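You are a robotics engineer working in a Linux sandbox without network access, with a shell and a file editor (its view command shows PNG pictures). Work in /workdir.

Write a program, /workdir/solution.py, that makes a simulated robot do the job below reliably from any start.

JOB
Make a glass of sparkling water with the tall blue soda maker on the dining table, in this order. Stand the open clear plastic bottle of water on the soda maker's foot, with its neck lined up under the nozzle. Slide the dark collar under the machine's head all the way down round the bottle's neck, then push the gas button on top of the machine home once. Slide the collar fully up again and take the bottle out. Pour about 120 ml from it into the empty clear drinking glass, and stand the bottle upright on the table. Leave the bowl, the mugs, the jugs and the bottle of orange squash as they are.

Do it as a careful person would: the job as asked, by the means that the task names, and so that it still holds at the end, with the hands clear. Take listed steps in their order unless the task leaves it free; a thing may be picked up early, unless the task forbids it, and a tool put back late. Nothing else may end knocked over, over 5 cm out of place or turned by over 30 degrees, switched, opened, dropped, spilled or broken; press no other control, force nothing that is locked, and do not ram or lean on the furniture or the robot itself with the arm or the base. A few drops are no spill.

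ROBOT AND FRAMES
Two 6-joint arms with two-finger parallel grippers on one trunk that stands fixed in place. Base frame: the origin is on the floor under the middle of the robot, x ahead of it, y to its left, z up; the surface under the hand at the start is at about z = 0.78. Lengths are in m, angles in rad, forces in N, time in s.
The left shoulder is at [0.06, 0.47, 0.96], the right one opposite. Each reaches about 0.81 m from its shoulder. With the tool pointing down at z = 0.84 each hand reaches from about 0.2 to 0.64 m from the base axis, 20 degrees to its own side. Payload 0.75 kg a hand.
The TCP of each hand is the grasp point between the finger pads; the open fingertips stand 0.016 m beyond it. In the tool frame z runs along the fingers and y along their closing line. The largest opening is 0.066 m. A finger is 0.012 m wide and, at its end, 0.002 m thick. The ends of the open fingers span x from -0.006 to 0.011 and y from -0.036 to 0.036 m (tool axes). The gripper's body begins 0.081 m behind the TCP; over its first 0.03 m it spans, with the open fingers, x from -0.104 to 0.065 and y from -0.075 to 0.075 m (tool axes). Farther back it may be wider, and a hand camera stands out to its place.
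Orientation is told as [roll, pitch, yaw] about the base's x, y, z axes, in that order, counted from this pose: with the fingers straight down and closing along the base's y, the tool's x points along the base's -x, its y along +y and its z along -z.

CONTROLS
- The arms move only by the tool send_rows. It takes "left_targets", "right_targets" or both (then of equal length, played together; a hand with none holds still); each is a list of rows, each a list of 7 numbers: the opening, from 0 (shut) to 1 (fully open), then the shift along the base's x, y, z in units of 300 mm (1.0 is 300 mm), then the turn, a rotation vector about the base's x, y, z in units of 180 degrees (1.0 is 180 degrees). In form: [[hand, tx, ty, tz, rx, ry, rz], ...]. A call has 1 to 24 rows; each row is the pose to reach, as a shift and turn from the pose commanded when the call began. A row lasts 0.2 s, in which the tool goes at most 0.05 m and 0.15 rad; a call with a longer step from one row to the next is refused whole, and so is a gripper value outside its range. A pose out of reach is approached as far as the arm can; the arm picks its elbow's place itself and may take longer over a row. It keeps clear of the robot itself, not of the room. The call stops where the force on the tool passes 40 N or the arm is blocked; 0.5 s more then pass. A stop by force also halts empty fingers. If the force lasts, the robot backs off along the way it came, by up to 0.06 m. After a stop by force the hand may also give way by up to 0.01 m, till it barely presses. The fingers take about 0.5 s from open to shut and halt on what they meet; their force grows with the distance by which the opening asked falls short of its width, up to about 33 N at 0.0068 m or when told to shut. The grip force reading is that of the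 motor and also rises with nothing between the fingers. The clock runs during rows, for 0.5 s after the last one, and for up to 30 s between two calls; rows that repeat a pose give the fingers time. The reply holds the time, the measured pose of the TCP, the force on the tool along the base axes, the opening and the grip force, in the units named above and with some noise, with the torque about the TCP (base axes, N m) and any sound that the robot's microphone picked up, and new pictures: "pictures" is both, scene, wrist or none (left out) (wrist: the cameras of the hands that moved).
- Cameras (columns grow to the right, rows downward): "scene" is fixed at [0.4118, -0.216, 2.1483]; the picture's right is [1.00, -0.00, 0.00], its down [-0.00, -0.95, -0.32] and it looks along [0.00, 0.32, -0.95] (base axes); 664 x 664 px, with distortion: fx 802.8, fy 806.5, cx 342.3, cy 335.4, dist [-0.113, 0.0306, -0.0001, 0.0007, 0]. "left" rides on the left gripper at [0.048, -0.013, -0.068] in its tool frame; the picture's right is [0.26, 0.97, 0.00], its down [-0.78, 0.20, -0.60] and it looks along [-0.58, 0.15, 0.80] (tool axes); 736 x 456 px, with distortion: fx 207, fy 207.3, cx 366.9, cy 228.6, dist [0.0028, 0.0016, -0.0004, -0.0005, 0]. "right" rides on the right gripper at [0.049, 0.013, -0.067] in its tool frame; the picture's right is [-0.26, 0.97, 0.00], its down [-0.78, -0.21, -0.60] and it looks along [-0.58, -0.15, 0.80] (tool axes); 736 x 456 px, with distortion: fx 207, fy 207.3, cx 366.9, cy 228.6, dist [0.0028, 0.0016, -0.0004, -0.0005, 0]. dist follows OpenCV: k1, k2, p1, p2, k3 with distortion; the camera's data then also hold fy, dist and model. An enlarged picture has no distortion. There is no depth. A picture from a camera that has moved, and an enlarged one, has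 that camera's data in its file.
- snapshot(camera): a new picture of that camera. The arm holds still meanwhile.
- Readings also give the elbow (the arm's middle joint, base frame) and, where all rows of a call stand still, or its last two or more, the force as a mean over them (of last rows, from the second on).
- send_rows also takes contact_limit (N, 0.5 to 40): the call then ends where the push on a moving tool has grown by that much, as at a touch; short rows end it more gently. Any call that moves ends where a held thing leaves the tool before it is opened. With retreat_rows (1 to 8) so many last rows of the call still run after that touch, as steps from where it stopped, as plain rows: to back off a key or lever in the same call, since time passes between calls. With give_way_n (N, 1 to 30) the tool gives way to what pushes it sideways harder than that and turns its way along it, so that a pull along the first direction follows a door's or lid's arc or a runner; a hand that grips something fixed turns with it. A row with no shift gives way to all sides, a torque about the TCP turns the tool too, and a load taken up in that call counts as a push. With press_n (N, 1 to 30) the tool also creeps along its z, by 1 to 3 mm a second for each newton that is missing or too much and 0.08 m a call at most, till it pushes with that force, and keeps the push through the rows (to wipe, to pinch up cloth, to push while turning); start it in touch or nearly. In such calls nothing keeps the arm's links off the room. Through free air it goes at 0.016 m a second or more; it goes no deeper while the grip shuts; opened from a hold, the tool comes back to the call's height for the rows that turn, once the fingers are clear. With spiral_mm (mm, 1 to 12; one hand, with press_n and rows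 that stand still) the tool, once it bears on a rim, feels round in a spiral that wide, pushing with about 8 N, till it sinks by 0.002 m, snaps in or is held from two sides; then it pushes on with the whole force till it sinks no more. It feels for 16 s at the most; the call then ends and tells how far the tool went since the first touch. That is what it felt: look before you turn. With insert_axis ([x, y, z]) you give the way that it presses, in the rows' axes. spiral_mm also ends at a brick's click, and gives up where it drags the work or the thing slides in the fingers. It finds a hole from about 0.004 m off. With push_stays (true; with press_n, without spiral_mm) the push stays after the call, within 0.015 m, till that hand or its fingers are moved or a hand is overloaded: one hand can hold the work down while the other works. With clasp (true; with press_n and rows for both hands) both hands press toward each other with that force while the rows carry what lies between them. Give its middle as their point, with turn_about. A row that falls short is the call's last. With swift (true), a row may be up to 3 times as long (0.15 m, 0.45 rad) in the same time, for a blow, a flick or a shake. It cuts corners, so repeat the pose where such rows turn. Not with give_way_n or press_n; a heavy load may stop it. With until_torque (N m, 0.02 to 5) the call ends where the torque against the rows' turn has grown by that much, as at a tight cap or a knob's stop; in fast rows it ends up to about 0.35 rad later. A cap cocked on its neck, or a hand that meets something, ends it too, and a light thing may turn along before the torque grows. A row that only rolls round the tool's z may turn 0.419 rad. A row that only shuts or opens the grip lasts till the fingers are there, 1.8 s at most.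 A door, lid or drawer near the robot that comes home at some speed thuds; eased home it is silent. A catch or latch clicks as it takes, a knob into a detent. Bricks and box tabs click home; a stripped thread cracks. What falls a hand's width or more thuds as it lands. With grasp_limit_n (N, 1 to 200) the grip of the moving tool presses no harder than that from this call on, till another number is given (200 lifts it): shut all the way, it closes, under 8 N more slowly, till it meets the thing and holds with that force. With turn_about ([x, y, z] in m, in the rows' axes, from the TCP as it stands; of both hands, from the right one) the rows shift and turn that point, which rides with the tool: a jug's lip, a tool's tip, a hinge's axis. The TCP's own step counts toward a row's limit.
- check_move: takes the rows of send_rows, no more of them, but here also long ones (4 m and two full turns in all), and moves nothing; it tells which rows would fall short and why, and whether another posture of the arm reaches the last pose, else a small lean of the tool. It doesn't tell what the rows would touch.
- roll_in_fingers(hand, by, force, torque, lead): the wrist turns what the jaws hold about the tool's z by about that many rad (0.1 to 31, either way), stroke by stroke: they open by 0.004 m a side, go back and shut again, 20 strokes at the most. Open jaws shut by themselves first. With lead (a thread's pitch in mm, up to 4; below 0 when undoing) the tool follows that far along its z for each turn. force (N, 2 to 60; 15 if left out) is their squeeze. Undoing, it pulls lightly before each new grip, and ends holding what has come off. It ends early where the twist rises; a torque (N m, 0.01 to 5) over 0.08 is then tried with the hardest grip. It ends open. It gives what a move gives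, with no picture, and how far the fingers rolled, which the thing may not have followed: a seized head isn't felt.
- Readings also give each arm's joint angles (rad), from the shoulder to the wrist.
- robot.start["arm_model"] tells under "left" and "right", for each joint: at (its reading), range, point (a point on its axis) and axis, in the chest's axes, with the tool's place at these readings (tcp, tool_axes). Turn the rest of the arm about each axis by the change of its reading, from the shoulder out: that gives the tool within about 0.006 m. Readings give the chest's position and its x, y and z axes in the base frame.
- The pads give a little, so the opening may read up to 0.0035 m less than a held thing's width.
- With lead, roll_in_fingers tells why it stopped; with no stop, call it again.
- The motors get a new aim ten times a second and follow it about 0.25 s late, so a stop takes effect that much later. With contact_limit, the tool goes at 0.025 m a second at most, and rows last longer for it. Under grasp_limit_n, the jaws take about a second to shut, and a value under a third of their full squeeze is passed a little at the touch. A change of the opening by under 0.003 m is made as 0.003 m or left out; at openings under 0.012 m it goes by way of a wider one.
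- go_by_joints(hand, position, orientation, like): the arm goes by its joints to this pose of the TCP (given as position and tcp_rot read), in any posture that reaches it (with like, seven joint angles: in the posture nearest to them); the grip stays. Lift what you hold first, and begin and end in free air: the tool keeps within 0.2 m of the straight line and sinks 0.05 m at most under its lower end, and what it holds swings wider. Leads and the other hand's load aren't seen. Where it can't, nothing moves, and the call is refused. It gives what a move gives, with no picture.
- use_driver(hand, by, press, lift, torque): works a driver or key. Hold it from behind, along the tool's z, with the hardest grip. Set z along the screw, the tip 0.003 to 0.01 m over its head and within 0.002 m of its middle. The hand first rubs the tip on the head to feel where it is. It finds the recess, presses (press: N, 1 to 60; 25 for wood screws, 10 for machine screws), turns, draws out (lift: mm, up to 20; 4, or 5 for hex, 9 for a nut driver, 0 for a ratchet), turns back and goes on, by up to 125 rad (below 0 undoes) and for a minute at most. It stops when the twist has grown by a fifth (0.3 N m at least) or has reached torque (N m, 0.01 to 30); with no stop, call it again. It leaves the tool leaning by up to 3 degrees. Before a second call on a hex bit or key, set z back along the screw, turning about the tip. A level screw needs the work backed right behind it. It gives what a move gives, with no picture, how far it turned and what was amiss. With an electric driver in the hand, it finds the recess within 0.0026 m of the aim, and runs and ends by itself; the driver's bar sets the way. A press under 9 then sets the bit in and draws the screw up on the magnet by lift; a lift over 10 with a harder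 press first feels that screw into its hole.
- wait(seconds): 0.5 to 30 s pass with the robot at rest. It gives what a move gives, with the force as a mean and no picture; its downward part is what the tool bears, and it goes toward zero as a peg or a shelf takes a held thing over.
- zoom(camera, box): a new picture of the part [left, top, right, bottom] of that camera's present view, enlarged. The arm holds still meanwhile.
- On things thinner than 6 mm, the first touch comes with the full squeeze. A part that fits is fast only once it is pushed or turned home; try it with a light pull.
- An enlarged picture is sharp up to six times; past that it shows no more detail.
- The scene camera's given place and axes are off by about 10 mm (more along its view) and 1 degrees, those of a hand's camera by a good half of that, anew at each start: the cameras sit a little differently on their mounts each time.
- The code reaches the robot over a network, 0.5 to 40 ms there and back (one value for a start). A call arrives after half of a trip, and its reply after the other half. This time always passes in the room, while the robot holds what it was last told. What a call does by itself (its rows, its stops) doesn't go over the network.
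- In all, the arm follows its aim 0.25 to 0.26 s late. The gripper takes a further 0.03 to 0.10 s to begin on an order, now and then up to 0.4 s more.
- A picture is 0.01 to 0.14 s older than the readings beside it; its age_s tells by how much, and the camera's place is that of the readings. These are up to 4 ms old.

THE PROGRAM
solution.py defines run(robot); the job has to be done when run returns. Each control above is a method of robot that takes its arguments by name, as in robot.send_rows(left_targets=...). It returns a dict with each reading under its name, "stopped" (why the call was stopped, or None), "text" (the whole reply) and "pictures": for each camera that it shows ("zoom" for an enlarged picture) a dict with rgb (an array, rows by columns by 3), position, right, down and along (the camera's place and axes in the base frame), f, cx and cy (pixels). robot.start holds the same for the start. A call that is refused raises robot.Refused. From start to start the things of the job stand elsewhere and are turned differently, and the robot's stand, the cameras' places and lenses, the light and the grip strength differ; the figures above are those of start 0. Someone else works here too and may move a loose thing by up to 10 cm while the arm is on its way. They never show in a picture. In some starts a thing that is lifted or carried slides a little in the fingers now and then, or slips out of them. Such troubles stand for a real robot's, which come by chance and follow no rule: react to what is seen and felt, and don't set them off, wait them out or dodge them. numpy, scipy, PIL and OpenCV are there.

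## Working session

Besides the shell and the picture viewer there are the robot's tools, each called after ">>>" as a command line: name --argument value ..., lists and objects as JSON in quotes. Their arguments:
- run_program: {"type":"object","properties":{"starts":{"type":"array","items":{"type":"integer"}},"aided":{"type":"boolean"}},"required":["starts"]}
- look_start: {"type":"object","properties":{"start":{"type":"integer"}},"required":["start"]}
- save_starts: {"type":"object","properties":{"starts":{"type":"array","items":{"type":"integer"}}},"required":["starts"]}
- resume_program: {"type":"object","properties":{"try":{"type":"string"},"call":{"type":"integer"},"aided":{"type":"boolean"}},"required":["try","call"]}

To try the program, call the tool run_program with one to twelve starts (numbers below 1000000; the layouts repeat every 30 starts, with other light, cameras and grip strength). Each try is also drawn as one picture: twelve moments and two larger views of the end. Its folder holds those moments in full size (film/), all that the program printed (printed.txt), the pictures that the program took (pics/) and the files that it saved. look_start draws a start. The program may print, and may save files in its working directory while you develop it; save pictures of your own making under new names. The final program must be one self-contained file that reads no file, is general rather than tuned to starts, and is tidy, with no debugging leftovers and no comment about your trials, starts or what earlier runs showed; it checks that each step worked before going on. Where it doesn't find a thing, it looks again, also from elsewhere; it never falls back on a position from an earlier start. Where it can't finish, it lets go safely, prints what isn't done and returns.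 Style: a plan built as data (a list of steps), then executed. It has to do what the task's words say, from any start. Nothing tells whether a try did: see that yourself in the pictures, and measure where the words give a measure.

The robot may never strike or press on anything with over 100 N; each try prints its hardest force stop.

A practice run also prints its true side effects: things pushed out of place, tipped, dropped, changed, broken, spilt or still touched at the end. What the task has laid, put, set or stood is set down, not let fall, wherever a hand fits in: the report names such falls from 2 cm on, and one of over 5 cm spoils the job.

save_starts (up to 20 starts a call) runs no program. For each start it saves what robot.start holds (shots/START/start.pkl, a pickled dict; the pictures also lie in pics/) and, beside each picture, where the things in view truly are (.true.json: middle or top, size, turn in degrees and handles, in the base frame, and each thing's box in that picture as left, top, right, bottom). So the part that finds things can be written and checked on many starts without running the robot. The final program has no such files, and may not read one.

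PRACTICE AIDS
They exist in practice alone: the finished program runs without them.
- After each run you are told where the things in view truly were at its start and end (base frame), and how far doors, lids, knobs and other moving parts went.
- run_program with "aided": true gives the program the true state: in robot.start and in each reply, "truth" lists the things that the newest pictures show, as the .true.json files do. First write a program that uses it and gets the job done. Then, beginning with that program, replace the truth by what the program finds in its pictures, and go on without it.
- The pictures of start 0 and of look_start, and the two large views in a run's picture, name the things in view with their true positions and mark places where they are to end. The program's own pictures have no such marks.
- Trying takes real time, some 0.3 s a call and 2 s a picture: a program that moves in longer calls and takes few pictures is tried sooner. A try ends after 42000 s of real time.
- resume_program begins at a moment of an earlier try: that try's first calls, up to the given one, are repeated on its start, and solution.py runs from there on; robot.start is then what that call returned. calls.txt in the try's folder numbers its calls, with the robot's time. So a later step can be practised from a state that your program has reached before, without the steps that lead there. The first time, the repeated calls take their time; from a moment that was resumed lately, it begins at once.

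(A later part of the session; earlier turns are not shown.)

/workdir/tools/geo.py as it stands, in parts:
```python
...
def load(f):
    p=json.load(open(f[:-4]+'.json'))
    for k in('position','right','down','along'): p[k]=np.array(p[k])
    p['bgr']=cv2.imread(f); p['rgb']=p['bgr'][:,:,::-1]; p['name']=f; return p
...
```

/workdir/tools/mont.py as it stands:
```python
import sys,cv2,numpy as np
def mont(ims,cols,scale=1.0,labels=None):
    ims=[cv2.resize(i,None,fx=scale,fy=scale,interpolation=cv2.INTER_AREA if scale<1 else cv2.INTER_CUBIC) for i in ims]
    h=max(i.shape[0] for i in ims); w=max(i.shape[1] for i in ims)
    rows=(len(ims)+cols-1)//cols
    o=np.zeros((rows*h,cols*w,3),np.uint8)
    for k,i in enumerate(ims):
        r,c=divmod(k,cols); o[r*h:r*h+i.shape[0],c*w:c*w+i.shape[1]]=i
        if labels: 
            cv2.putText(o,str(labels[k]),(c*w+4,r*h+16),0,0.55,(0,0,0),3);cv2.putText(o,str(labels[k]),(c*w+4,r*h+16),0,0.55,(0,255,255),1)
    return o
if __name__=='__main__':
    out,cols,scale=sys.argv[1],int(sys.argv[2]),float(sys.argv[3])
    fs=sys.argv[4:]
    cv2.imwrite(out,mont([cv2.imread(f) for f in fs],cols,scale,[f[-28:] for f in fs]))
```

View /workdir/view/a.png

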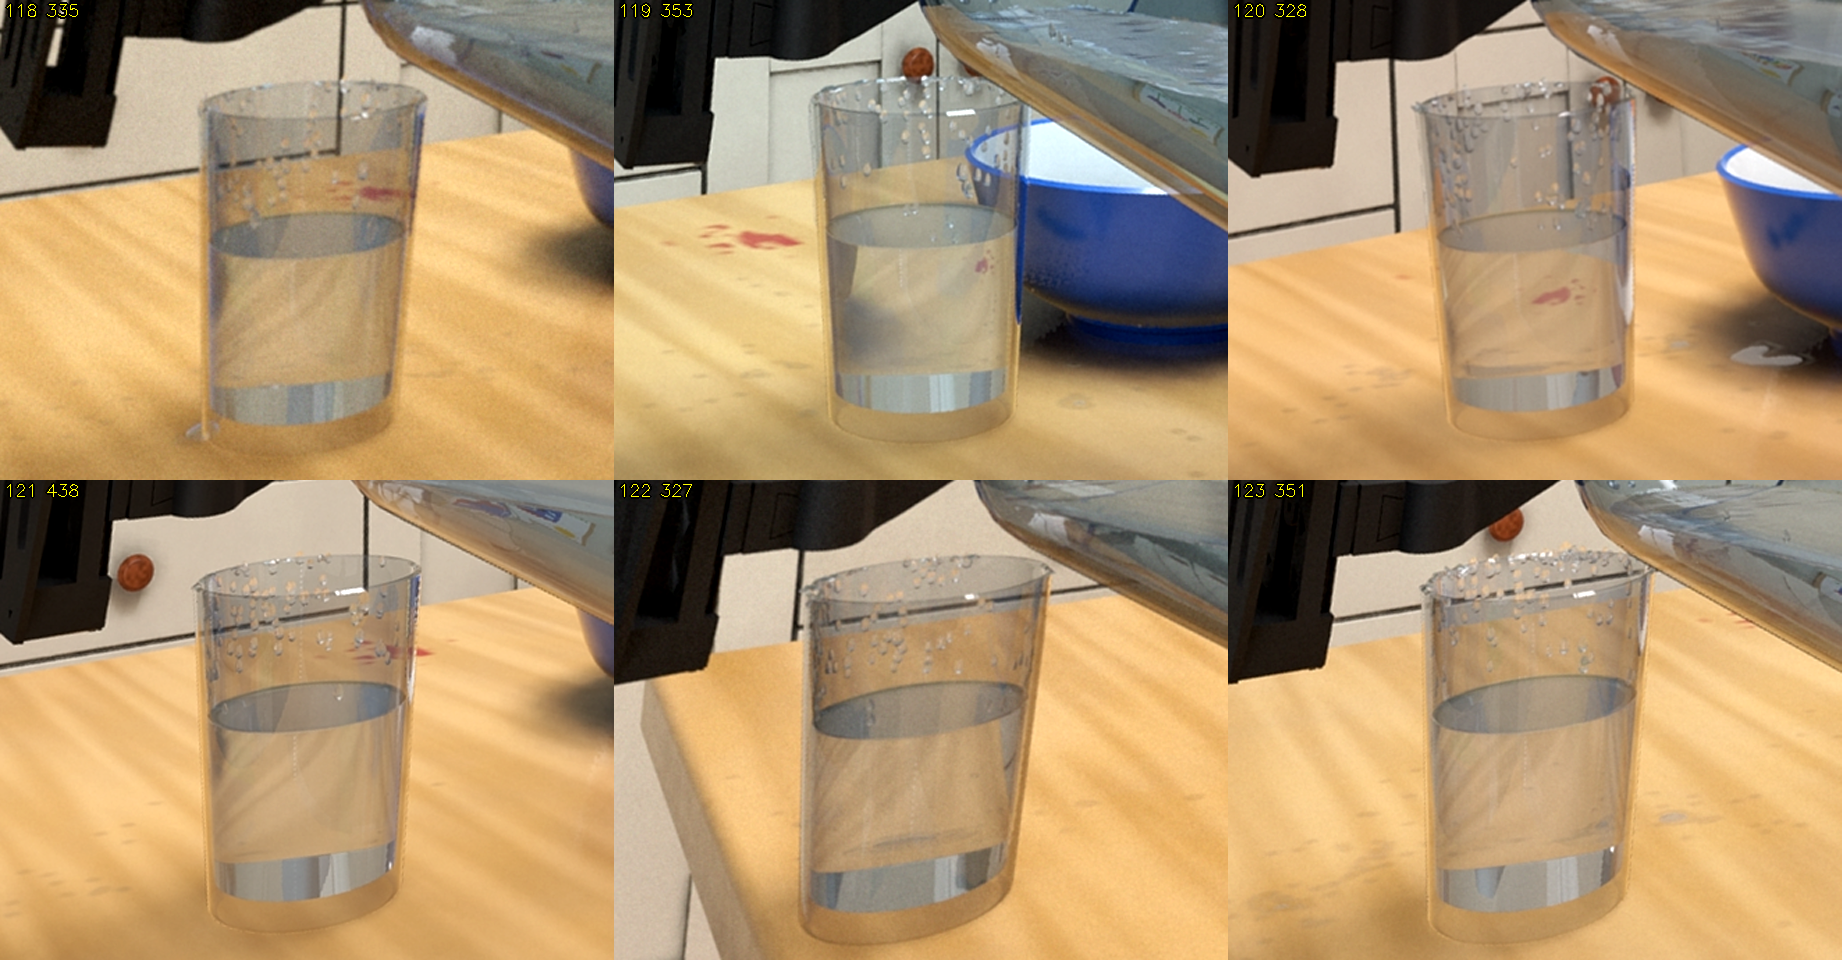

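```bash
cd /workdir && ls runs | sed 's/_start.*//' | uniq -c | awk '{printf "%s(%s) ",$2,$1}'; echo; ls runs | grep -v "_start[0-9]*$"; ls; cat parts/dev_exp.py | head -80; cat tools/mkresume.py
```

```text
003(1) 004(1) 005(3) 006(8) 007(1) 008(1) 009(1) 010(1) 011(1) 012(1) 013(1) 015(12) 016(3) 017(3) 018(1) 019(1) 020(1) 021(1) 022(4) 023(4) 024(4) 025(4) 026(2) 027(4) 028(12) 029(1) 030(1) 031(1) 032(1) 033(12) 034(6) 
__pycache__
build.sh
lg.sh
parts
parts_017
parts_025
parts_026
parts_028
parts_031
parts_034
parts_035
pics
runs
seg.sh
shots
solution.py
solution_v035.py
start0
tools
view
def spy(job):
    job.eyes.view("left"); m = TRUTH["soda maker"]
    print("      TRUE collar", TRUTH["soda maker collar"]["now"], "machine", m["centre"], m["yaw"], "tilt", m["tilt"], m["foot_top_z"][1], "believed", round(job.dropped, 4), "slope", dg(job.tab_slope()))
def spying(cls, name, cond=lambda *a: True):
    f = getattr(cls, name)
    def wrapped(self, *a, **k):
        r = f(self, *a, **k)
        if cond(*a): spy(MAIN[0])
        return r
    setattr(cls, name, wrapped)
spying(Arm, "push", lambda s, *a: s[2] > 0); spying(Arm, "set_grip"); spying(Job, "slide_collar")
def EXP(job):
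    print(attempt(job.arm.robot, job.slide_collar, 0.0))
    print(attempt(job.arm.robot, job.slide_collar, COLLAR_TRAVEL))
    Job.PRISING = deg(0)
    print(attempt(job.arm.robot, job.slide_collar, 0.0))
"mkresume.py RUN N : dev part that restores the left job's state at the view of call N"
import sys,pickle,base64,glob
d=sorted(glob.glob(f'/workdir/runs/{sys.argv[1]}*'))[0]; L=pickle.load(open(d+'/log.pkl','rb')); n=int(sys.argv[2])
v=[l for l in L['log'] if l['k']=='view' and l['n']==n][0]
r=[l for l in L['log'] if l['k']!='view' and l['n']<=n][-1]['r']
start=dict(L['start']); start.update(r); start['truth']=list(v['truth'].values()); start['text']=''
blob=base64.b64encode(pickle.dumps(dict(start=start,state=v.get('after',v['state']),arm=v['arm']))).decode()
open('/workdir/parts/dev_resume.py','w').write(f'''
import base64
SAVED = pickle.loads(base64.b64decode("{blob}"))
def _run(robot):
    pics = {{c: robot._r.snapshot(camera=c)["pictures"][c] for c in ("scene", "left", "right")}}
    robot.n = 3; robot.start = dict(SAVED["start"], pictures=pics); robot._truth(robot.start)
    job = Job(robot, "left", helper=Job(robot, "right")); b = job.belief; s = SAVED["state"]
    b.x, b.P, b.home, b.parent = s["x"], s["P"], {{k: Pose(*v) for k, v in s["home"].items()}}, s["parent"]
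    vars(job.arm).update(SAVED["arm"])
    EXP(job)
''')
```

```bash
cd /workdir && grep -rhoiE "(sound|hear|microphone)[^\n]{0,100}" runs/*/printed.txt | sort | uniq -c | sort -rn | head -20; for d in runs/*; do n=$(grep -c " wait" $d/calls.txt 2>/dev/null); t=$(wc -l < $d/calls.txt); case $d in runs/03[34]*) ;; *) echo -n "$(basename $d):$t/$n ";; esac; done
```

```text
     40 heard: click']
003_start0:16/0 004_start0:25/0 005_start10:36/0 005_start6:36/0 005_start9:36/0 006_start1:/ 006_start2:/ 006_start3:/ 006_start4:/ 006_start5:/ 006_start6:/ 006_start7:/ 006_start8:/ 007_start6:159/6 008_start0:114/0 009_start0:235/12 010_start0:116/2 011_start0:108/1 012_start0:133/2 013_start0:121/4 015_start1:3/0 015_start10:3/0 015_start11:3/0 015_start12:3/0 015_start2:3/0 015_start3:3/0 015_start4:3/0 015_start5:3/0 015_start6:3/0 015_start7:3/0 015_start8:3/0 015_start9:3/0 016_start0:3/0 016_start17:3/0 016_start7:3/0 017_start0:476/28 017_start17:343/1 017_start7:261/1 018_start7:174/0 019_start7:210/1 020_start7:168/2 021_start7:203/1 022_start2:392/1 022_start21:693/1 022_start6:260/0 022_start7:382/17 023_start0:164/14 023_start10:186/0 023_start2:159/14 023_start6:256/0 024_start10:216/0 024_start17:151/14 024_start21:161/14 024_start6:172/0 025_start10:293/14 025_start22:207/14 025_start6:205/14 025_start9:405/6 026_start0:217/6 026_start2:237/6 027_start0:294/3 027_start2:313/3 027_start6:347/3 027_start7:437/3 028_start10:350/3 028_start31:351/3 028_start33:372/3 028_start34:488/3 028_start35:310/3 028_start38:355/3 028_start41:339/3 028_start42:313/3 028_start43:604/7 028_start44:316/3 028_start45:436/3 028_start9:431/1 029_start16:889/1 030_start9:259/1 031_start9:348/1 032_start9:361/1 bash: runs/006_start1/calls.txt: No such file or directory
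bash: runs/006_start2/calls.txt: No such file or directory
bash: runs/006_start3/calls.txt: No such file or directory
bash: runs/006_start4/calls.txt: No such file or directory
bash: runs/006_start5/calls.txt: No such file or directory
bash: runs/006_start6/calls.txt: No such file or directory
bash: runs/006_start7/calls.txt: No such file or directory
bash: runs/006_start8/calls.txt: No such file or directory
```

```bash
cd /workdir && for r in 009_start0 010_start0 011_start0 012_start0 013_start0; do echo "=== $r"; grep " wait" runs/$r/calls.txt | head -14 | tr '\n' ';'; echo; grep -n -i -B1 -A3 "click" runs/$r/printed.txt | cut -c1-170 | head -40; done
```

```text
=== 009_start0
108 114.8 s wait;183 201.9 s wait;187 206.5 s wait;191 210.7 s wait;195 214.7 s wait;199 218.7 s wait;203 222.5 s wait;207 226.5 s wait;211 230.8 s wait;215 234.8 s wait;219 239.0 s wait;223 242.9 s wait;
94-0.0003
95:   # 106 None ['heard: click']
96-106 t113 press: hand [9.1, 5.0, 473.2] miss [-1.1, 0.2, 4.2] [-0.6, -0.4, -1.7] lag [-0.0, -2.3, 1.4, -0.0, -1.1, -0.2] F [21.0, -10.0, 17.0] op 0.0 22.9
97-   look 107 {} 
98-      bottle true [0.0, 5.0, 130.0] tilt 0 err [1.1, -0.2, -1.0] est tilt 0.0; glass true [-69.0, 248.0, 48.0] tilt 0 err [1.5, 0.8, -0.4] est tilt 0.0; collar 0.0923 
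=== 010_start0
112 120.4 s wait;115 125.6 s wait;
=== 011_start0
105 120.9 s wait;
21-104 [0.6019, 0.2051, 1.2528] []
22:106 [0.6016, 0.2048, 1.2493] ['heard: click']
23-[0, 0, -0.004] [0.6001, 0.2062, 1.2487] [18.4, -7.6, 13.4] {'soda maker collar': 0.095, 'soda maker gas button': 0.004, 'soda bottle': [0.59, 0.205, 0.91]} []
24-[0, 0, 0.004] [0.5986, 0.2064, 1.2507] [-11.0, 5.7, -11.9] {'soda maker collar': 0.095, 'soda maker gas button': 0.0021, 'soda bottle': [0.59, 0.205, 0.91]} []
25-108 [0.5985, 0.2061, 1.2516] []
=== 012_start0
100 118.8 s wait;103 121.5 s wait;
49-104 [0.6016, 0.205, 1.2528] []
50:106 [0.6013, 0.2054, 1.2491] ['heard: click']
51-[0, 0, -0.006] [0.5999, 0.2062, 1.2487] [19.9, -8.5, 18.3] {'soda maker collar': 0.095, 'soda maker gas button': 0.004, 'soda bottle': ([0.59, 0.199, 0.91], 0)} []
52-zoom {'soda maker collar': 0.095, 'soda maker gas button': 0.004, 'soda bottle': ([0.59, 0.199, 0.91], 0)} {'position': array([ 0.4118, -0.216 ,  2.1483]), 'right': ar
53-[0, 0, 0.006] [0.598, 0.2071, 1.252] [-12.9, 7.7, -13.3] {'soda maker collar': 0.095, 'soda maker gas button': 0.0008, 'soda bottle': ([0.59, 0.199, 0.91], 0)} []
=== 013_start0
100 118.8 s wait;103 121.5 s wait;110 143.5 s wait;119 182.9 s wait;
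1-[0.128, -0.063, 0] [0.6058, 0.2045, 1.2825] [-23.0, 10.5, -21.0] {'soda maker collar': 0.095, 'soda maker gas button': -0.0, 'soda bottle': ([0.59, 0.199, 0.91], 0)} []
2:[0, 0, -0.055] [0.6032, 0.2057, 1.2482] [15.0, -7.6, 22.3] {'soda maker collar': 0.095, 'soda maker gas button': 0.004, 'soda bottle': ([0.59, 0.199, 0.91], 0)} ['heard
3-clock: 143.5
4-left_position: [0.6022, 0.2065, 1.2478]
5-left_tcp_rot: [-0.199, -1.161, -0.255]
--
26-[0.128, -0.063, 0] [0.6054, 0.2063, 1.2842] [-22.1, 11.3, -21.3] {'soda maker collar': 0.095, 'soda maker gas button': -0.0, 'soda bottle': ([0.59, 0.199, 0.91], 0)} [
27:[0, 0, -0.055] [0.6041, 0.207, 1.248] [15.4, -6.8, 23.7] {'soda maker collar': 0.095, 'soda maker gas button': 0.004, 'soda bottle': ([0.59, 0.199, 0.91], 0)} ['heard:
28-[0, 0, 0.055] [0.6057, 0.2046, 1.2825] [-23.6, 11.1, -20.7] {'soda maker collar': 0.095, 'soda maker gas button': -0.0, 'soda bottle': ([0.59, 0.199, 0.91], 0)} []
29-[-0.128, 0.063, 0] [0.4838, 0.2636, 1.2786] [12.2, -5.4, 12.7] {'soda maker collar': 0.095, 'soda maker gas button': -0.0, 'soda bottle': ([0.59, 0.199, 0.91], 0)} []
```

```bash
cd /workdir && for r in 009_start0 010_start0 011_start0 012_start0 013_start0; do echo "=== $r"; grep -n -E "wait\(|zoom\(" runs/$r/solution.py | cut -c1-170 | head -20; done; tail -40 runs/013_start0/solution.py
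```

```text
=== 009_start0
682:    def wait(self, seconds):
683:        self.note(self.robot.wait(seconds=seconds))
819:    A.wait(1); job.look()
849:        g = pour(deg(t)); A.move(g, .008, False); report(job, f'tilt{t}', g); job.look(); A.wait(2); job.look('bottle', 'glass'); print(TRUTH['juice glass'])
=== 010_start0
12:    r=robot.wait(seconds=2); print([l for l in r['text'].split('\n') if 'heard' in l])
14:    robot.wait(seconds=2); robot.snapshot(camera='left')
=== 011_start0
=== 012_start0
8:def zoom(robot):
9:    r=robot.zoom(camera='scene',box=[390,275,510,395]); print('zoom',tr(r),{k:v for k,v in r['pictures']['zoom'].items() if k!='rgb'}, r['pictures']['zoom']['rgb'].shap
12:    zoom(robot)
13:    mv(robot,[0,-.006,0]); zoom(robot)
17:            if l['n'] in (50,53,57): zoom(robot)
19:            if l['n']==79: mv(robot,[0,0,-.01]); mv(robot,[0,0,.01]); zoom(robot)
20:            if l['n']==106: mv(robot,[0,0,-.006]); robot.wait(seconds=3); zoom(robot); mv(robot,[0,0,.006])
=== 013_start0
9:    robot.zoom(camera='left',box=[280,20,420,130])
13:        if hold: print(robot.wait(seconds=hold)['text'])
16:        robot.zoom(camera='left',box=[280,20,420,130])
17:    robot.wait(seconds=30)
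18:    robot.zoom(camera='left',box=[280,20,420,130])
19:    robot.zoom(camera='scene',box=[440,210,560,330])
import numpy as np, pickle
def tr(r):
    t={x['name']:x for x in r.get('truth',[])}
    return {k:t[k].get('now',(t[k].get('centre'),t[k].get('tilt'))) for k in ('soda maker collar','soda maker gas button','soda bottle') if k in t}
def mv(robot,d,n=3,g=0,pic='wrist'):
    r=robot.send_rows(left_targets=[[g,*(np.array(d)*(i+1)/n/0.3).tolist(),0,0,0] for i in range(n)],pictures=pic)
    print(d,r['left_position'],r['left_ft_force'],tr(r),[l for l in r['text'].split('\n') if 'heard' in l]); return r
def run(robot):
    robot.zoom(camera='left',box=[280,20,420,130])
    for hold in (15,0):
        mv(robot,[.128,-.063,0],6)
        mv(robot,[0,0,-.055],3)
        if hold: print(robot.wait(seconds=hold)['text'])
        mv(robot,[0,0,.055],3)
        mv(robot,[-.128,.063,0],6)
        robot.zoom(camera='left',box=[280,20,420,130])
    robot.wait(seconds=30)
    robot.zoom(camera='left',box=[280,20,420,130])
    robot.zoom(camera='scene',box=[440,210,560,330])
```

```bash
cd /workdir && cat > tools/disp.py <<'E'
import cv2,glob,sys,json,numpy as np
sys.path.insert(0,'/workdir/tools')
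from mont import mont
ims,labs=[],[]
for d in sorted(glob.glob(f'/workdir/runs/{sys.argv[1]}*')):
    c=[]
    for f in sorted(glob.glob(d+'/pics/*left.json')):
        j=json.load(open(f)); p=np.array(j['position'])
        v=np.array([0.55,0.2,0.78+0.406])-p
        x,y,z=v@j['right'],v@j['down'],v@j['along']
        if z>0.03 and np.linalg.norm(v)<0.25:
            u,w=j['cx']+j['f']*x/z,j['cy']+j['f']*y/z
            if 20<u<716 and 20<w<436 and p[2]<1.22: c.append((f,u,w))
    f,u,w=c[-1]
    im=cv2.imread(f[:-4]+'png'); im=cv2.getRectSubPix(im,(180,180),(float(u),float(w)))
    ims.append(im); labs.append(d.split('start')[-1]+' '+f.split('/')[-1][:3])
cv2.imwrite('/workdir/view/a.png',mont(ims,3,2.5,labs))
E
python3 tools/disp.py 034
```

```text
(no output)
```

View /workdir/view/a.png

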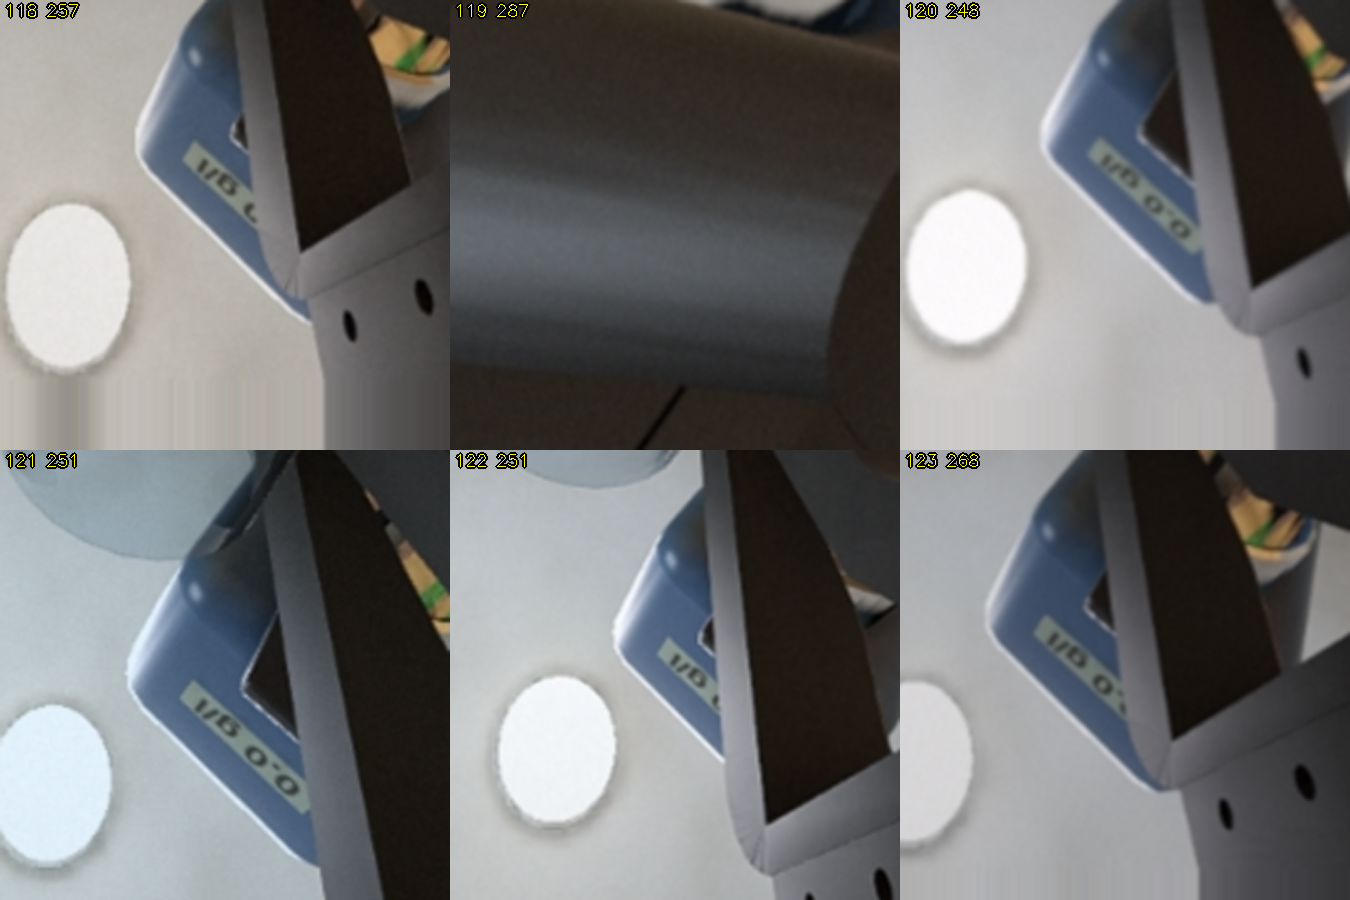

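```bash
cd /workdir && cat > tools/disp.py <<'E'
import cv2,glob,sys,json,numpy as np
sys.path.insert(0,'/workdir/tools')
from mont import mont
ims,labs=[],[]
for d in sorted(glob.glob(f'/workdir/runs/{sys.argv[1]}*')):
    c=[];pressed=False
    for f in sorted(glob.glob(d+'/pics/*left.json'))[1:]:
        j=json.load(open(f)); p=np.array(j['position'])
        if p[2]>1.17 and p[0]>0.42: pressed=True; continue
        v=np.array([0.55,0.2,0.78+0.406])-p
        x,y,z=v@j['right'],v@j['down'],v@j['along']
        if pressed and z>0.03 and np.linalg.norm(v)<0.25 and p[2]>1.07:
            u,w=j['cx']+j['f']*x/z,j['cy']+j['f']*y/z
            if 20<u<716 and 20<w<436: c.append((f,u,w))
    for f,u,w in c[-1:]:
        im=cv2.imread(f[:-4]+'png'); im=cv2.getRectSubPix(im,(200,200),(float(u),float(w)))
        ims.append(im); labs.append(d.split('start')[-1]+' '+f.split('/')[-1][:3])
cv2.imwrite('/workdir/view/a.png',mont(ims,3,2.0,labs))
E
python3 tools/disp.py 034
```

```text
(no output)
```

View /workdir/view/a.png

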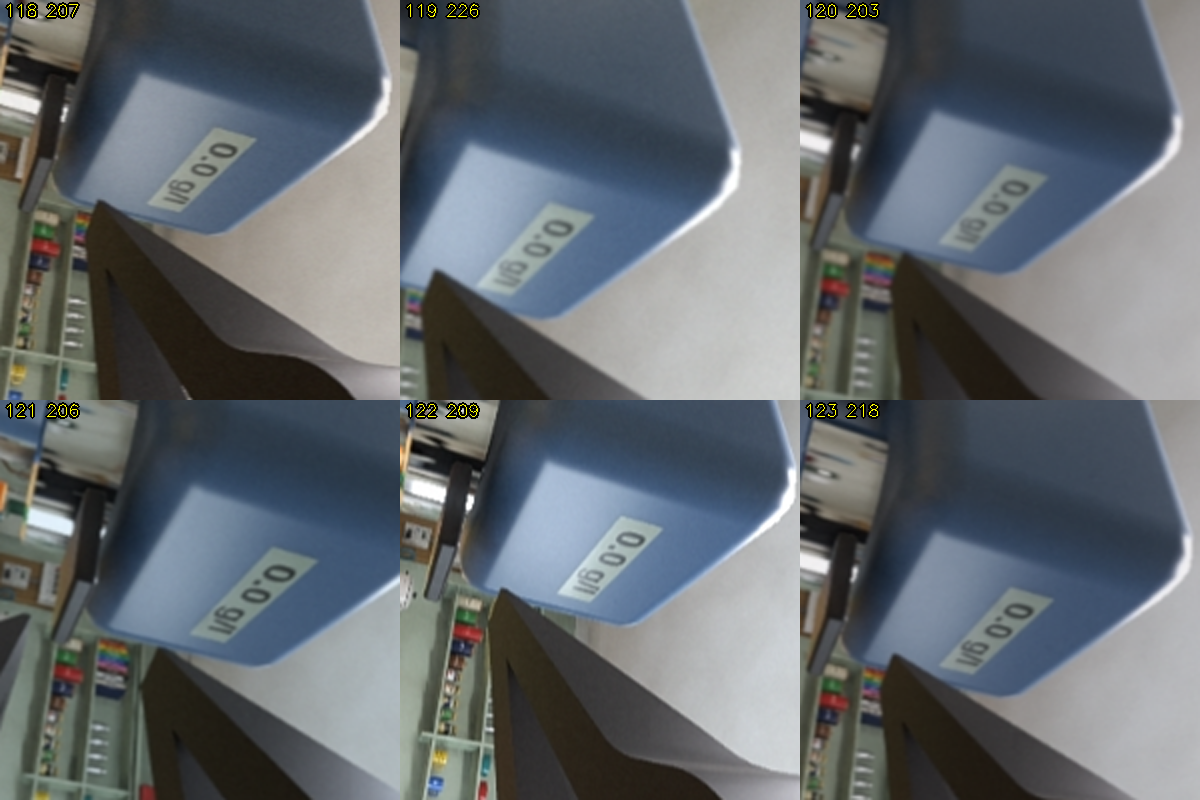

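>>> run_program --starts '[124,125,126,127,128,129,130,131,132,133,134,135]'

```text
start 124: the program ran to its end; ended at 353 s after 331 calls; force stops 0; side effects: none; picture: runs/035_start124/film.png
truly, at the start (base frame, m): soda bottle middle [0.399, 0.123, 0.894], turned -58.0 degrees; soda maker's seat top [0.59, 0.2, 0.795], turned -90.0 degrees; soda maker collar middle [0.585, 0.2, 1.15], slid to 0.0006 (shut 0.0, open 0.095); soda maker gas button middle [0.61, 0.2, 1.236], slid to -0.0 (shut 0.0, open 0.004); juice glass middle [0.494, 0.386, 0.828], turned 50.0 degrees; dining table top [0.44, -0.08, 0.78], turned 90.0 degrees
truly, at the end (base frame, m): soda bottle middle [0.417, 0.237, 0.894], turned -46.0 degrees; soda maker's seat top [0.586, 0.198, 0.795], turned -89.0 degrees; soda maker collar middle [0.581, 0.198, 1.15], slid to 0.0004 (shut 0.0, open 0.095); soda maker gas button middle [0.606, 0.198, 1.236], slid to -0.0 (shut 0.0, open 0.004); juice glass middle [0.494, 0.386, 0.828], turned 50.0 degrees; dining table top [0.44, -0.08, 0.78], turned 90.0 degrees
truly, parts that move: soda maker collar slides from 0 (shut) to 95 (open) mm: 0.6 at the start, 0.3 to 95 on the way, 0.4 at the end; soda maker gas button slides from 0 (shut) to 4 (open) mm: -0 at the start, -0 to 4 on the way, -0 at the end; salad spinner crank turns from 0 (shut) to 360 (open) degrees: -0 at the start, -0 to -0 on the way, -0 at the end; salad spinner lid turns from 0 (shut) to 105 (open) degrees: -0 at the start, -0 to -0 on the way, -0 at the end; salad spinner basket turns from 0 (shut) to 360 (open) degrees: -0 at the start, -0 to -0 on the way, -0 at the end
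Done: find the soda maker, the bottle and the glass.
Done: stand the bottle under the nozzle.
Done: slide the collar down.
Done: push the gas button.
Done: slide the collar up.
Done: point the right hand's camera at the glass.
Done: take the bottle out.
The glass holds about 129 ml.
Done: pour 120 ml into the glass.
Done: stand the bottle on the table.

start 125: the program ran to its end; ended at 342 s after 323 calls; force stops 0; side effects: none; picture: runs/035_start125/film.png
truly, at the start (base frame, m): soda bottle middle [0.415, 0.088, 0.894], turned -17.0 degrees; soda maker's seat top [0.59, 0.2, 0.795], turned -90.0 degrees; soda maker collar middle [0.585, 0.2, 1.15], slid to 0.0006 (shut 0.0, open 0.095); soda maker gas button middle [0.61, 0.2, 1.236], slid to -0.0 (shut 0.0, open 0.004); juice glass middle [0.361, 0.302, 0.828], turned -151.0 degrees; dining table top [0.44, -0.08, 0.78], turned 90.0 degrees
truly, at the end (base frame, m): soda bottle middle [0.406, 0.16, 0.894], turned -6.0 degrees; soda maker's seat top [0.588, 0.197, 0.795], turned -89.0 degrees; soda maker collar middle [0.583, 0.197, 1.151], slid to 0.0001 (shut 0.0, open 0.095); soda maker gas button middle [0.608, 0.197, 1.236], slid to -0.0 (shut 0.0, open 0.004); juice glass middle [0.361, 0.302, 0.828], turned -151.0 degrees; dining table top [0.44, -0.08, 0.78], turned 90.0 degrees
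truly, parts that move: soda maker collar slides from 0 (shut) to 95 (open) mm: 0.6 at the start, -0 to 95 on the way, 0.1 at the end; soda maker gas button slides from 0 (shut) to 4 (open) mm: -0 at the start, -0 to 4 on the way, -0 at the end; salad spinner crank turns from 0 (shut) to 360 (open) degrees: -0 at the start, -0 to -0 on the way, -0 at the end; salad spinner lid turns from 0 (shut) to 105 (open) degrees: -0 at the start, -0 to -0 on the way, -0 at the end
Done: find the soda maker, the bottle and the glass.
Done: stand the bottle under the nozzle.
Done: slide the collar down.
Done: push the gas button.
Done: slide the collar up.
Done: point the right hand's camera at the glass.
Done: take the bottle out.
The glass holds about 116 ml.
Done: pour 120 ml into the glass.
Done: stand the bottle on the table.

start 126: the program ran to its end; ended at 381 s after 376 calls; force stops 0; side effects: none; picture: runs/035_start126/film.png
truly, at the start (base frame, m): soda bottle middle [0.526, -0.095, 0.894], turned -114.0 degrees; soda maker's seat top [0.59, 0.2, 0.795], turned -90.0 degrees; soda maker collar middle [0.585, 0.2, 1.15], slid to 0.0006 (shut 0.0, open 0.095); soda maker gas button middle [0.61, 0.2, 1.236], slid to -0.0 (shut 0.0, open 0.004); juice glass middle [0.391, 0.236, 0.828], turned -104.0 degrees; dining table top [0.44, -0.08, 0.78], turned 90.0 degrees
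truly, at the end (base frame, m): soda bottle middle [0.415, 0.086, 0.894], turned -93.0 degrees; soda maker's seat top [0.582, 0.199, 0.795], turned -90.0 degrees; soda maker collar middle [0.577, 0.199, 1.151], slid to 0.0001 (shut 0.0, open 0.095); soda maker gas button middle [0.602, 0.199, 1.236], slid to -0.0 (shut 0.0, open 0.004); juice glass middle [0.391, 0.236, 0.828], turned -104.0 degrees; dining table top [0.44, -0.08, 0.78], turned 90.0 degrees
truly, parts that move: soda maker collar slides from 0 (shut) to 95 (open) mm: 0.6 at the start, -0 to 95 on the way, 0.1 at the end; soda maker gas button slides from 0 (shut) to 4 (open) mm: -0 at the start, -0 to 4 on the way, -0 at the end; salad spinner lid turns from 0 (shut) to 105 (open) degrees: -0 at the start, -0 to -0 on the way, -0 at the end; salad spinner crank turns from 0 (shut) to 360 (open) degrees: -0 at the start, -0 to -0 on the way, -0 at the end; salad spinner basket turns from 0 (shut) to 360 (open) degrees: -0 at the start, -0 to -0 on the way, -0 at the end; battery tester test button slides from 0 (shut) to 4 (open) mm: -0 at the start, -0 to -0 on the way, -0 at the end
Done: find the soda maker, the bottle and the glass.
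Done: stand the bottle under the nozzle.
Done: slide the collar down.
Done: push the gas button.
Done: slide the collar up.
Done: point the right hand's camera at the glass.
Done: take the bottle out.
The glass holds about 128 ml.
Done: pour 120 ml into the glass.
Done: stand the bottle on the table.

start 127: the program ran to its end; ended at 388 s after 365 calls; force stops 0; side effects: none; picture: runs/035_start127/film.png
truly, at the start (base frame, m): soda bottle middle [0.39, -0.097, 0.894], turned 98.0 degrees; soda maker's seat top [0.59, 0.2, 0.795], turned -90.0 degrees; soda maker collar middle [0.585, 0.2, 1.15], slid to 0.0006 (shut 0.0, open 0.095); soda maker gas button middle [0.61, 0.2, 1.236], slid to -0.0 (shut 0.0, open 0.004); juice glass middle [0.336, 0.462, 0.828], turned 36.0 degrees; dining table top [0.44, -0.08, 0.78], turned 90.0 degrees
truly, at the end (base frame, m): soda bottle middle [0.44, 0.31, 0.894], turned 142.0 degrees; soda maker's seat top [0.581, 0.196, 0.795], turned -89.0 degrees; soda maker collar middle [0.576, 0.196, 1.151], slid to 0.0001 (shut 0.0, open 0.095); soda maker gas button middle [0.601, 0.196, 1.236], slid to -0.0 (shut 0.0, open 0.004); juice glass middle [0.336, 0.462, 0.828], turned 36.0 degrees; dining table top [0.44, -0.08, 0.78], turned 90.0 degrees
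truly, parts that move: soda maker collar slides from 0 (shut) to 95 (open) mm: 0.6 at the start, -0 to 95 on the way, 0.1 at the end; soda maker gas button slides from 0 (shut) to 4 (open) mm: -0 at the start, -0 to 4 on the way, -0 at the end; salad spinner lid turns from 0 (shut) to 105 (open) degrees: -0 at the start, -0 to -0 on the way, -0 at the end; salad spinner basket turns from 0 (shut) to 360 (open) degrees: -0 at the start, -0 to -0 on the way, -0 at the end
Done: find the soda maker, the bottle and the glass.
Done: stand the bottle under the nozzle.
Done: slide the collar down.
Done: push the gas button.
Done: slide the collar up.
Done: point the right hand's camera at the glass.
Done: take the bottle out.
The glass holds about 126 ml.
Done: pour 120 ml into the glass.
Done: stand the bottle on the table.

start 128: the program ran to its end; ended at 329 s after 323 calls; force stops 0; side effects: none; picture: runs/035_start128/film.png
truly, at the start (base frame, m): soda bottle middle [0.47, 0.021, 0.894], turned -151.0 degrees; soda maker's seat top [0.59, 0.2, 0.795], turned -90.0 degrees; soda maker collar middle [0.585, 0.2, 1.15], slid to 0.0006 (shut 0.0, open 0.095); soda maker gas button middle [0.61, 0.2, 1.236], slid to -0.0 (shut 0.0, open 0.004); juice glass middle [0.335, 0.461, 0.828], turned -112.0 degrees; dining table top [0.44, -0.08, 0.78], turned 90.0 degrees
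truly, at the end (base frame, m): soda bottle middle [0.417, 0.294, 0.894], turned -132.0 degrees; soda maker's seat top [0.584, 0.2, 0.795], turned -90.0 degrees; soda maker collar middle [0.578, 0.2, 1.151], slid to 0.0001 (shut 0.0, open 0.095); soda maker gas button middle [0.604, 0.2, 1.236], slid to -0.0 (shut 0.0, open 0.004); juice glass middle [0.335, 0.461, 0.828], turned -113.0 degrees; dining table top [0.44, -0.08, 0.78], turned 90.0 degrees
truly, parts that move: soda maker collar slides from 0 (shut) to 95 (open) mm: 0.6 at the start, -0 to 95 on the way, 0.1 at the end; soda maker gas button slides from 0 (shut) to 4 (open) mm: -0 at the start, -0 to 4 on the way, -0 at the end; salad spinner crank turns from 0 (shut) to 360 (open) degrees: -0 at the start, -0 to -0 on the way, -0 at the end; salad spinner lid turns from 0 (shut) to 105 (open) degrees: -0 at the start, -0 to -0 on the way, -0 at the end; salad spinner basket turns from 0 (shut) to 360 (open) degrees: -0 at the start, -0 to -0 on the way, -0 at the end
Done: find the soda maker, the bottle and the glass.
Done: stand the bottle under the nozzle.
Done: slide the collar down.
Done: push the gas button.
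Done: slide the collar up.
Done: point the right hand's camera at the glass.
Done: take the bottle out.
The glass holds about 125 ml.
Done: pour 120 ml into the glass.
Done: stand the bottle on the table.

start 129: the program ran to its end; ended at 377 s after 364 calls; force stops 0; side effects: none; picture: runs/035_start129/film.png
truly, at the start (base frame, m): soda bottle middle [0.471, -0.087, 0.894], turned -43.0 degrees; soda maker's seat top [0.59, 0.2, 0.795], turned -90.0 degrees; soda maker collar middle [0.585, 0.2, 1.15], slid to 0.0006 (shut 0.0, open 0.095); soda maker gas button middle [0.61, 0.2, 1.236], slid to -0.0 (shut 0.0, open 0.004); juice glass middle [0.392, 0.394, 0.828], turned -8.0 degrees; dining table top [0.44, -0.08, 0.78], turned 90.0 degrees
truly, at the end (base frame, m): soda bottle middle [0.425, 0.245, 0.894], turned -10.0 degrees; soda maker's seat top [0.586, 0.197, 0.795], turned -90.0 degrees; soda maker collar middle [0.581, 0.197, 1.151], slid to 0.0001 (shut 0.0, open 0.095); soda maker gas button middle [0.606, 0.197, 1.236], slid to -0.0 (shut 0.0, open 0.004); juice glass middle [0.392, 0.394, 0.828], turned -8.0 degrees; dining table top [0.44, -0.08, 0.78], turned 90.0 degrees
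truly, parts that move: soda maker collar slides from 0 (shut) to 95 (open) mm: 0.6 at the start, -0 to 95 on the way, 0.1 at the end; soda maker gas button slides from 0 (shut) to 4 (open) mm: -0 at the start, -0 to 4 on the way, -0 at the end; salad spinner lid turns from 0 (shut) to 105 (open) degrees: -0 at the start, -0 to -0 on the way, -0 at the end; salad spinner crank turns from 0 (shut) to 360 (open) degrees: -0 at the start, -0 to -0 on the way, -0 at the end; salad spinner basket turns from 0 (shut) to 360 (open) degrees: -0 at the start, -0 to -0 on the way, -0 at the end
Done: find the soda maker, the bottle and the glass.
Done: stand the bottle under the nozzle.
Done: slide the collar down.
Done: push the gas button.
Done: slide the collar up.
Done: point the right hand's camera at the glass.
Done: take the bottle out.
The glass holds about 121 ml.
Done: pour 120 ml into the glass.
Done: stand the bottle on the table.

start 130: the program ran to its end; ended at 382 s after 377 calls; force stops 0; side effects: none; picture: runs/035_start130/film.png
truly, at the start (base frame, m): soda bottle middle [0.495, -0.121, 0.894], turned 3.0 degrees; soda maker's seat top [0.59, 0.2, 0.795], turned -90.0 degrees; soda maker collar middle [0.585, 0.2, 1.15], slid to 0.0006 (shut 0.0, open 0.095); soda maker gas button middle [0.61, 0.2, 1.236], slid to -0.0 (shut 0.0, open 0.004); juice glass middle [0.444, 0.412, 0.828], turned 83.0 degrees; dining table top [0.44, -0.08, 0.78], turned 90.0 degrees
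truly, at the end (base frame, m): soda bottle middle [0.411, 0.261, 0.894], turned 45.0 degrees; soda maker's seat top [0.585, 0.195, 0.795], turned -88.0 degrees; soda maker collar middle [0.58, 0.194, 1.151], slid to 0.0001 (shut 0.0, open 0.095); soda maker gas button middle [0.605, 0.195, 1.236], slid to -0.0 (shut 0.0, open 0.004); juice glass middle [0.444, 0.412, 0.828], turned 82.0 degrees; dining table top [0.44, -0.08, 0.78], turned 90.0 degrees
truly, parts that move: soda maker collar slides from 0 (shut) to 95 (open) mm: 0.6 at the start, -0 to 95 on the way, 0.1 at the end; soda maker gas button slides from 0 (shut) to 4 (open) mm: -0 at the start, -0 to 4 on the way, -0 at the end; salad spinner lid turns from 0 (shut) to 105 (open) degrees: -0 at the start, -0 to -0 on the way, -0 at the end; salad spinner crank turns from 0 (shut) to 360 (open) degrees: -0 at the start, -0 to -0 on the way, -0 at the end; salad spinner basket turns from 0 (shut) to 360 (open) degrees: -0 at the start, -0 to -0 on the way, -0 at the end
Done: find the soda maker, the bottle and the glass.
Done: stand the bottle under the nozzle.
Done: slide the collar down.
Done: push the gas button.
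Done: slide the collar up.
Done: point the right hand's camera at the glass.
Done: take the bottle out.
The glass holds about 115 ml.
Done: pour 120 ml into the glass.
Done: stand the bottle on the table.

start 131: the program ran to its end; ended at 400 s after 379 calls; force stops 0; side effects: none; picture: runs/035_start131/film.png
truly, at the start (base frame, m): soda bottle middle [0.462, -0.025, 0.894], turned 161.0 degrees; soda maker's seat top [0.59, 0.2, 0.795], turned -90.0 degrees; soda maker collar middle [0.585, 0.2, 1.15], slid to 0.0006 (shut 0.0, open 0.095); soda maker gas button middle [0.61, 0.2, 1.236], slid to -0.0 (shut 0.0, open 0.004); juice glass middle [0.424, 0.411, 0.828], turned -11.0 degrees; dining table top [0.44, -0.08, 0.78], turned 90.0 degrees
truly, at the end (base frame, m): soda bottle middle [0.417, 0.263, 0.894], turned -179.0 degrees; soda maker's seat top [0.581, 0.198, 0.795], turned -90.0 degrees; soda maker collar middle [0.576, 0.198, 1.151], slid to 0.0001 (shut 0.0, open 0.095); soda maker gas button middle [0.601, 0.198, 1.236], slid to -0.0 (shut 0.0, open 0.004); juice glass middle [0.424, 0.411, 0.828], turned -11.0 degrees; dining table top [0.44, -0.08, 0.78], turned 90.0 degrees
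truly, parts that move: soda maker collar slides from 0 (shut) to 95 (open) mm: 0.6 at the start, -0 to 95 on the way, 0.1 at the end; soda maker gas button slides from 0 (shut) to 4 (open) mm: -0 at the start, -0 to 4 on the way, -0 at the end; salad spinner lid turns from 0 (shut) to 105 (open) degrees: -0 at the start, -0 to -0 on the way, -0 at the end; salad spinner basket turns from 0 (shut) to 360 (open) degrees: -0 at the start, -0 to -0 on the way, -0 at the end; salad spinner crank turns from 0 (shut) to 360 (open) degrees: -0 at the start, -0 to -0 on the way, -0 at the end
Done: find the soda maker, the bottle and the glass.
Done: stand the bottle under the nozzle.
Done: slide the collar down.
Done: push the gas button.
Done: slide the collar up.
Done: point the right hand's camera at the glass.
Done: take the bottle out.
Trying to pour 120 ml into the glass: the bottle has slid in the fingers.
The glass holds about 116 ml.
Done: pour 120 ml into the glass.
Done: stand the bottle on the table.

start 132: the program ran to its end; ended at 320 s after 308 calls; force stops 0; side effects: none; picture: runs/035_start132/film.png
truly, at the start (base frame, m): soda bottle middle [0.527, 0.092, 0.894], turned 47.0 degrees; soda maker's seat top [0.59, 0.25, 0.795], turned -90.0 degrees; soda maker collar middle [0.585, 0.25, 1.15], slid to 0.0006 (shut 0.0, open 0.095); soda maker gas button middle [0.61, 0.25, 1.236], slid to -0.0 (shut 0.0, open 0.004); juice glass middle [0.413, 0.396, 0.828], turned 29.0 degrees; dining table top [0.44, -0.03, 0.78], turned 90.0 degrees; soda maker middle [0.625, 0.25, 1.006], turned -90.0 degrees
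truly, at the end (base frame, m): soda bottle middle [0.417, 0.243, 0.894], turned 54.0 degrees; soda maker's seat top [0.587, 0.248, 0.795], turned -89.0 degrees; soda maker collar middle [0.582, 0.248, 1.151], slid to 0.0001 (shut 0.0, open 0.095); soda maker gas button middle [0.607, 0.248, 1.236], slid to -0.0 (shut 0.0, open 0.004); juice glass middle [0.413, 0.396, 0.828], turned 29.0 degrees; dining table top [0.44, -0.03, 0.78], turned 90.0 degrees; wet lettuce leaf middle [0.689, -0.042, 0.792], turned -82.0 degrees; wet lettuce leaf middle [0.689, -0.087, 0.792], turned -80.0 degrees; green side plate middle [0.69, -0.08, 0.792], turned 90.0 degrees; wet lettuce leaf middle [0.69, -0.126, 0.794], turned -89.0 degrees
truly, parts that move: soda maker collar slides from 0 (shut) to 95 (open) mm: 0.6 at the start, -0 to 95 on the way, 0.1 at the end; soda maker gas button slides from 0 (shut) to 4 (open) mm: -0 at the start, -0 to 4 on the way, -0 at the end; salad spinner lid turns from 0 (shut) to 105 (open) degrees: -0 at the start, -0 to -0 on the way, -0 at the end; salad spinner crank turns from 0 (shut) to 360 (open) degrees: -0 at the start, -0 to -0 on the way, -0 at the end
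Done: find the soda maker, the bottle and the glass.
Done: stand the bottle under the nozzle.
Done: slide the collar down.
Done: push the gas button.
Done: slide the collar up.
Done: point the right hand's camera at the glass.
Done: take the bottle out.
The glass holds about 123 ml.
Done: pour 120 ml into the glass.
Done: stand the bottle on the table.

start 133: the program ran to its end; ended at 324 s after 313 calls; force stops 0; side effects: none; picture: runs/035_start133/film.png
truly, at the start (base frame, m): soda bottle middle [0.4, 0.077, 0.894], turned 79.0 degrees; soda maker's seat top [0.59, 0.2, 0.795], turned -90.0 degrees; soda maker collar middle [0.585, 0.2, 1.15], slid to 0.0006 (shut 0.0, open 0.095); soda maker gas button middle [0.61, 0.2, 1.236], slid to -0.0 (shut 0.0, open 0.004); juice glass middle [0.35, 0.435, 0.828], turned -90.0 degrees; dining table top [0.44, -0.08, 0.78], turned 90.0 degrees
truly, at the end (base frame, m): soda bottle middle [0.404, 0.289, 0.894], turned 103.0 degrees; soda maker's seat top [0.587, 0.198, 0.795], turned -89.0 degrees; soda maker collar middle [0.582, 0.198, 1.151], slid to 0.0001 (shut 0.0, open 0.095); soda maker gas button middle [0.607, 0.199, 1.236], slid to -0.0 (shut 0.0, open 0.004); juice glass middle [0.35, 0.435, 0.828], turned -90.0 degrees; dining table top [0.44, -0.08, 0.78], turned 90.0 degrees
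truly, parts that move: soda maker collar slides from 0 (shut) to 95 (open) mm: 0.6 at the start, -0 to 95 on the way, 0.1 at the end; soda maker gas button slides from 0 (shut) to 4 (open) mm: -0 at the start, -0 to 4 on the way, -0 at the end; salad spinner crank turns from 0 (shut) to 360 (open) degrees: -0 at the start, -0 to -0 on the way, -0 at the end; salad spinner lid turns from 0 (shut) to 105 (open) degrees: -0 at the start, -0 to -0 on the way, -0 at the end; salad spinner basket turns from 0 (shut) to 360 (open) degrees: -0 at the start, -0 to -0 on the way, -0 at the end
Done: find the soda maker, the bottle and the glass.
Done: stand the bottle under the nozzle.
Done: slide the collar down.
Done: push the gas button.
Done: slide the collar up.
Done: point the right hand's camera at the glass.
Done: take the bottle out.
The glass holds about 125 ml.
Done: pour 120 ml into the glass.
Done: stand the bottle on the table.

start 134: the program ran to its end; ended at 376 s after 384 calls; force stops 0; side effects: none; picture: runs/035_start134/film.png
truly, at the start (base frame, m): soda bottle middle [0.381, 0.001, 0.894], turned 150.0 degrees; soda maker's seat top [0.59, 0.2, 0.795], turned -90.0 degrees; soda maker collar middle [0.585, 0.2, 1.15], slid to 0.0006 (shut 0.0, open 0.095); soda maker gas button middle [0.61, 0.2, 1.236], slid to -0.0 (shut 0.0, open 0.004); juice glass middle [0.343, 0.259, 0.828], turned -50.0 degrees; dining table top [0.44, -0.08, 0.78], turned 90.0 degrees
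truly, at the end (base frame, m): soda bottle middle [0.382, 0.106, 0.894], turned 164.0 degrees; soda maker's seat top [0.579, 0.197, 0.795], turned -89.0 degrees; soda maker collar middle [0.574, 0.197, 1.151], slid to 0.0001 (shut 0.0, open 0.095); soda maker gas button middle [0.599, 0.197, 1.236], slid to -0.0 (shut 0.0, open 0.004); juice glass middle [0.343, 0.259, 0.828], turned -50.0 degrees; dining table top [0.44, -0.08, 0.78], turned 90.0 degrees
truly, parts that move: soda maker collar slides from 0 (shut) to 95 (open) mm: 0.6 at the start, -0 to 95 on the way, 0.1 at the end; soda maker gas button slides from 0 (shut) to 4 (open) mm: -0 at the start, -0 to 4 on the way, -0 at the end; salad spinner crank turns from 0 (shut) to 360 (open) degrees: -0 at the start, -0 to -0 on the way, -0 at the end; salad spinner lid turns from 0 (shut) to 105 (open) degrees: -0 at the start, -0 to -0 on the way, -0 at the end; salad spinner basket turns from 0 (shut) to 360 (open) degrees: -0 at the start, -0 to -0 on the way, -0 at the end
Done: find the soda maker, the bottle and the glass.
Trying to stand the bottle under the nozzle: the bottle is not where it was seen.
Done: stand the bottle under the nozzle.
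Done: slide the collar down.
Done: push the gas button.
Done: slide the collar up.
Done: point the right hand's camera at the glass.
Done: take the bottle out.
The glass holds about 115 ml.
Done: pour 120 ml into the glass.
Done: stand the bottle on the table.

start 135: the program ran to its end; ended at 337 s after 328 calls; force stops 0; side effects: none; picture: runs/035_start135/film.png
truly, at the start (base frame, m): soda bottle middle [0.346, 0.047, 0.894], turned -57.0 degrees; soda maker's seat top [0.59, 0.25, 0.795], turned -90.0 degrees; soda maker collar middle [0.585, 0.25, 1.15], slid to 0.0006 (shut 0.0, open 0.095); soda maker gas button middle [0.61, 0.25, 1.236], slid to -0.0 (shut 0.0, open 0.004); juice glass middle [0.326, 0.349, 0.828], turned -91.0 degrees; dining table top [0.44, -0.03, 0.78], turned 90.0 degrees
truly, at the end (base frame, m): soda bottle middle [0.374, 0.202, 0.894], turned -41.0 degrees; soda maker's seat top [0.59, 0.248, 0.795], turned -89.0 degrees; soda maker collar middle [0.584, 0.248, 1.151], slid to 0.0001 (shut 0.0, open 0.095); soda maker gas button middle [0.61, 0.248, 1.236], slid to -0.0 (shut 0.0, open 0.004); juice glass middle [0.326, 0.349, 0.828], turned -91.0 degrees; dining table top [0.44, -0.03, 0.78], turned 90.0 degrees
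truly, parts that move: soda maker collar slides from 0 (shut) to 95 (open) mm: 0.6 at the start, 0 to 95 on the way, 0.1 at the end; soda maker gas button slides from 0 (shut) to 4 (open) mm: -0 at the start, -0 to 4 on the way, -0 at the end; salad spinner crank turns from 0 (shut) to 360 (open) degrees: -0 at the start, -0 to -0 on the way, -0 at the end; salad spinner lid turns from 0 (shut) to 105 (open) degrees: -0 at the start, -0 to -0 on the way, -0 at the end
Done: find the soda maker, the bottle and the glass.
Done: stand the bottle under the nozzle.
Done: slide the collar down.
Done: push the gas button.
Done: slide the collar up.
Done: point the right hand's camera at the glass.
Done: take the bottle out.
The glass holds about 123 ml.
Done: pour 120 ml into the glass.
Done: stand the bottle on the table.
```

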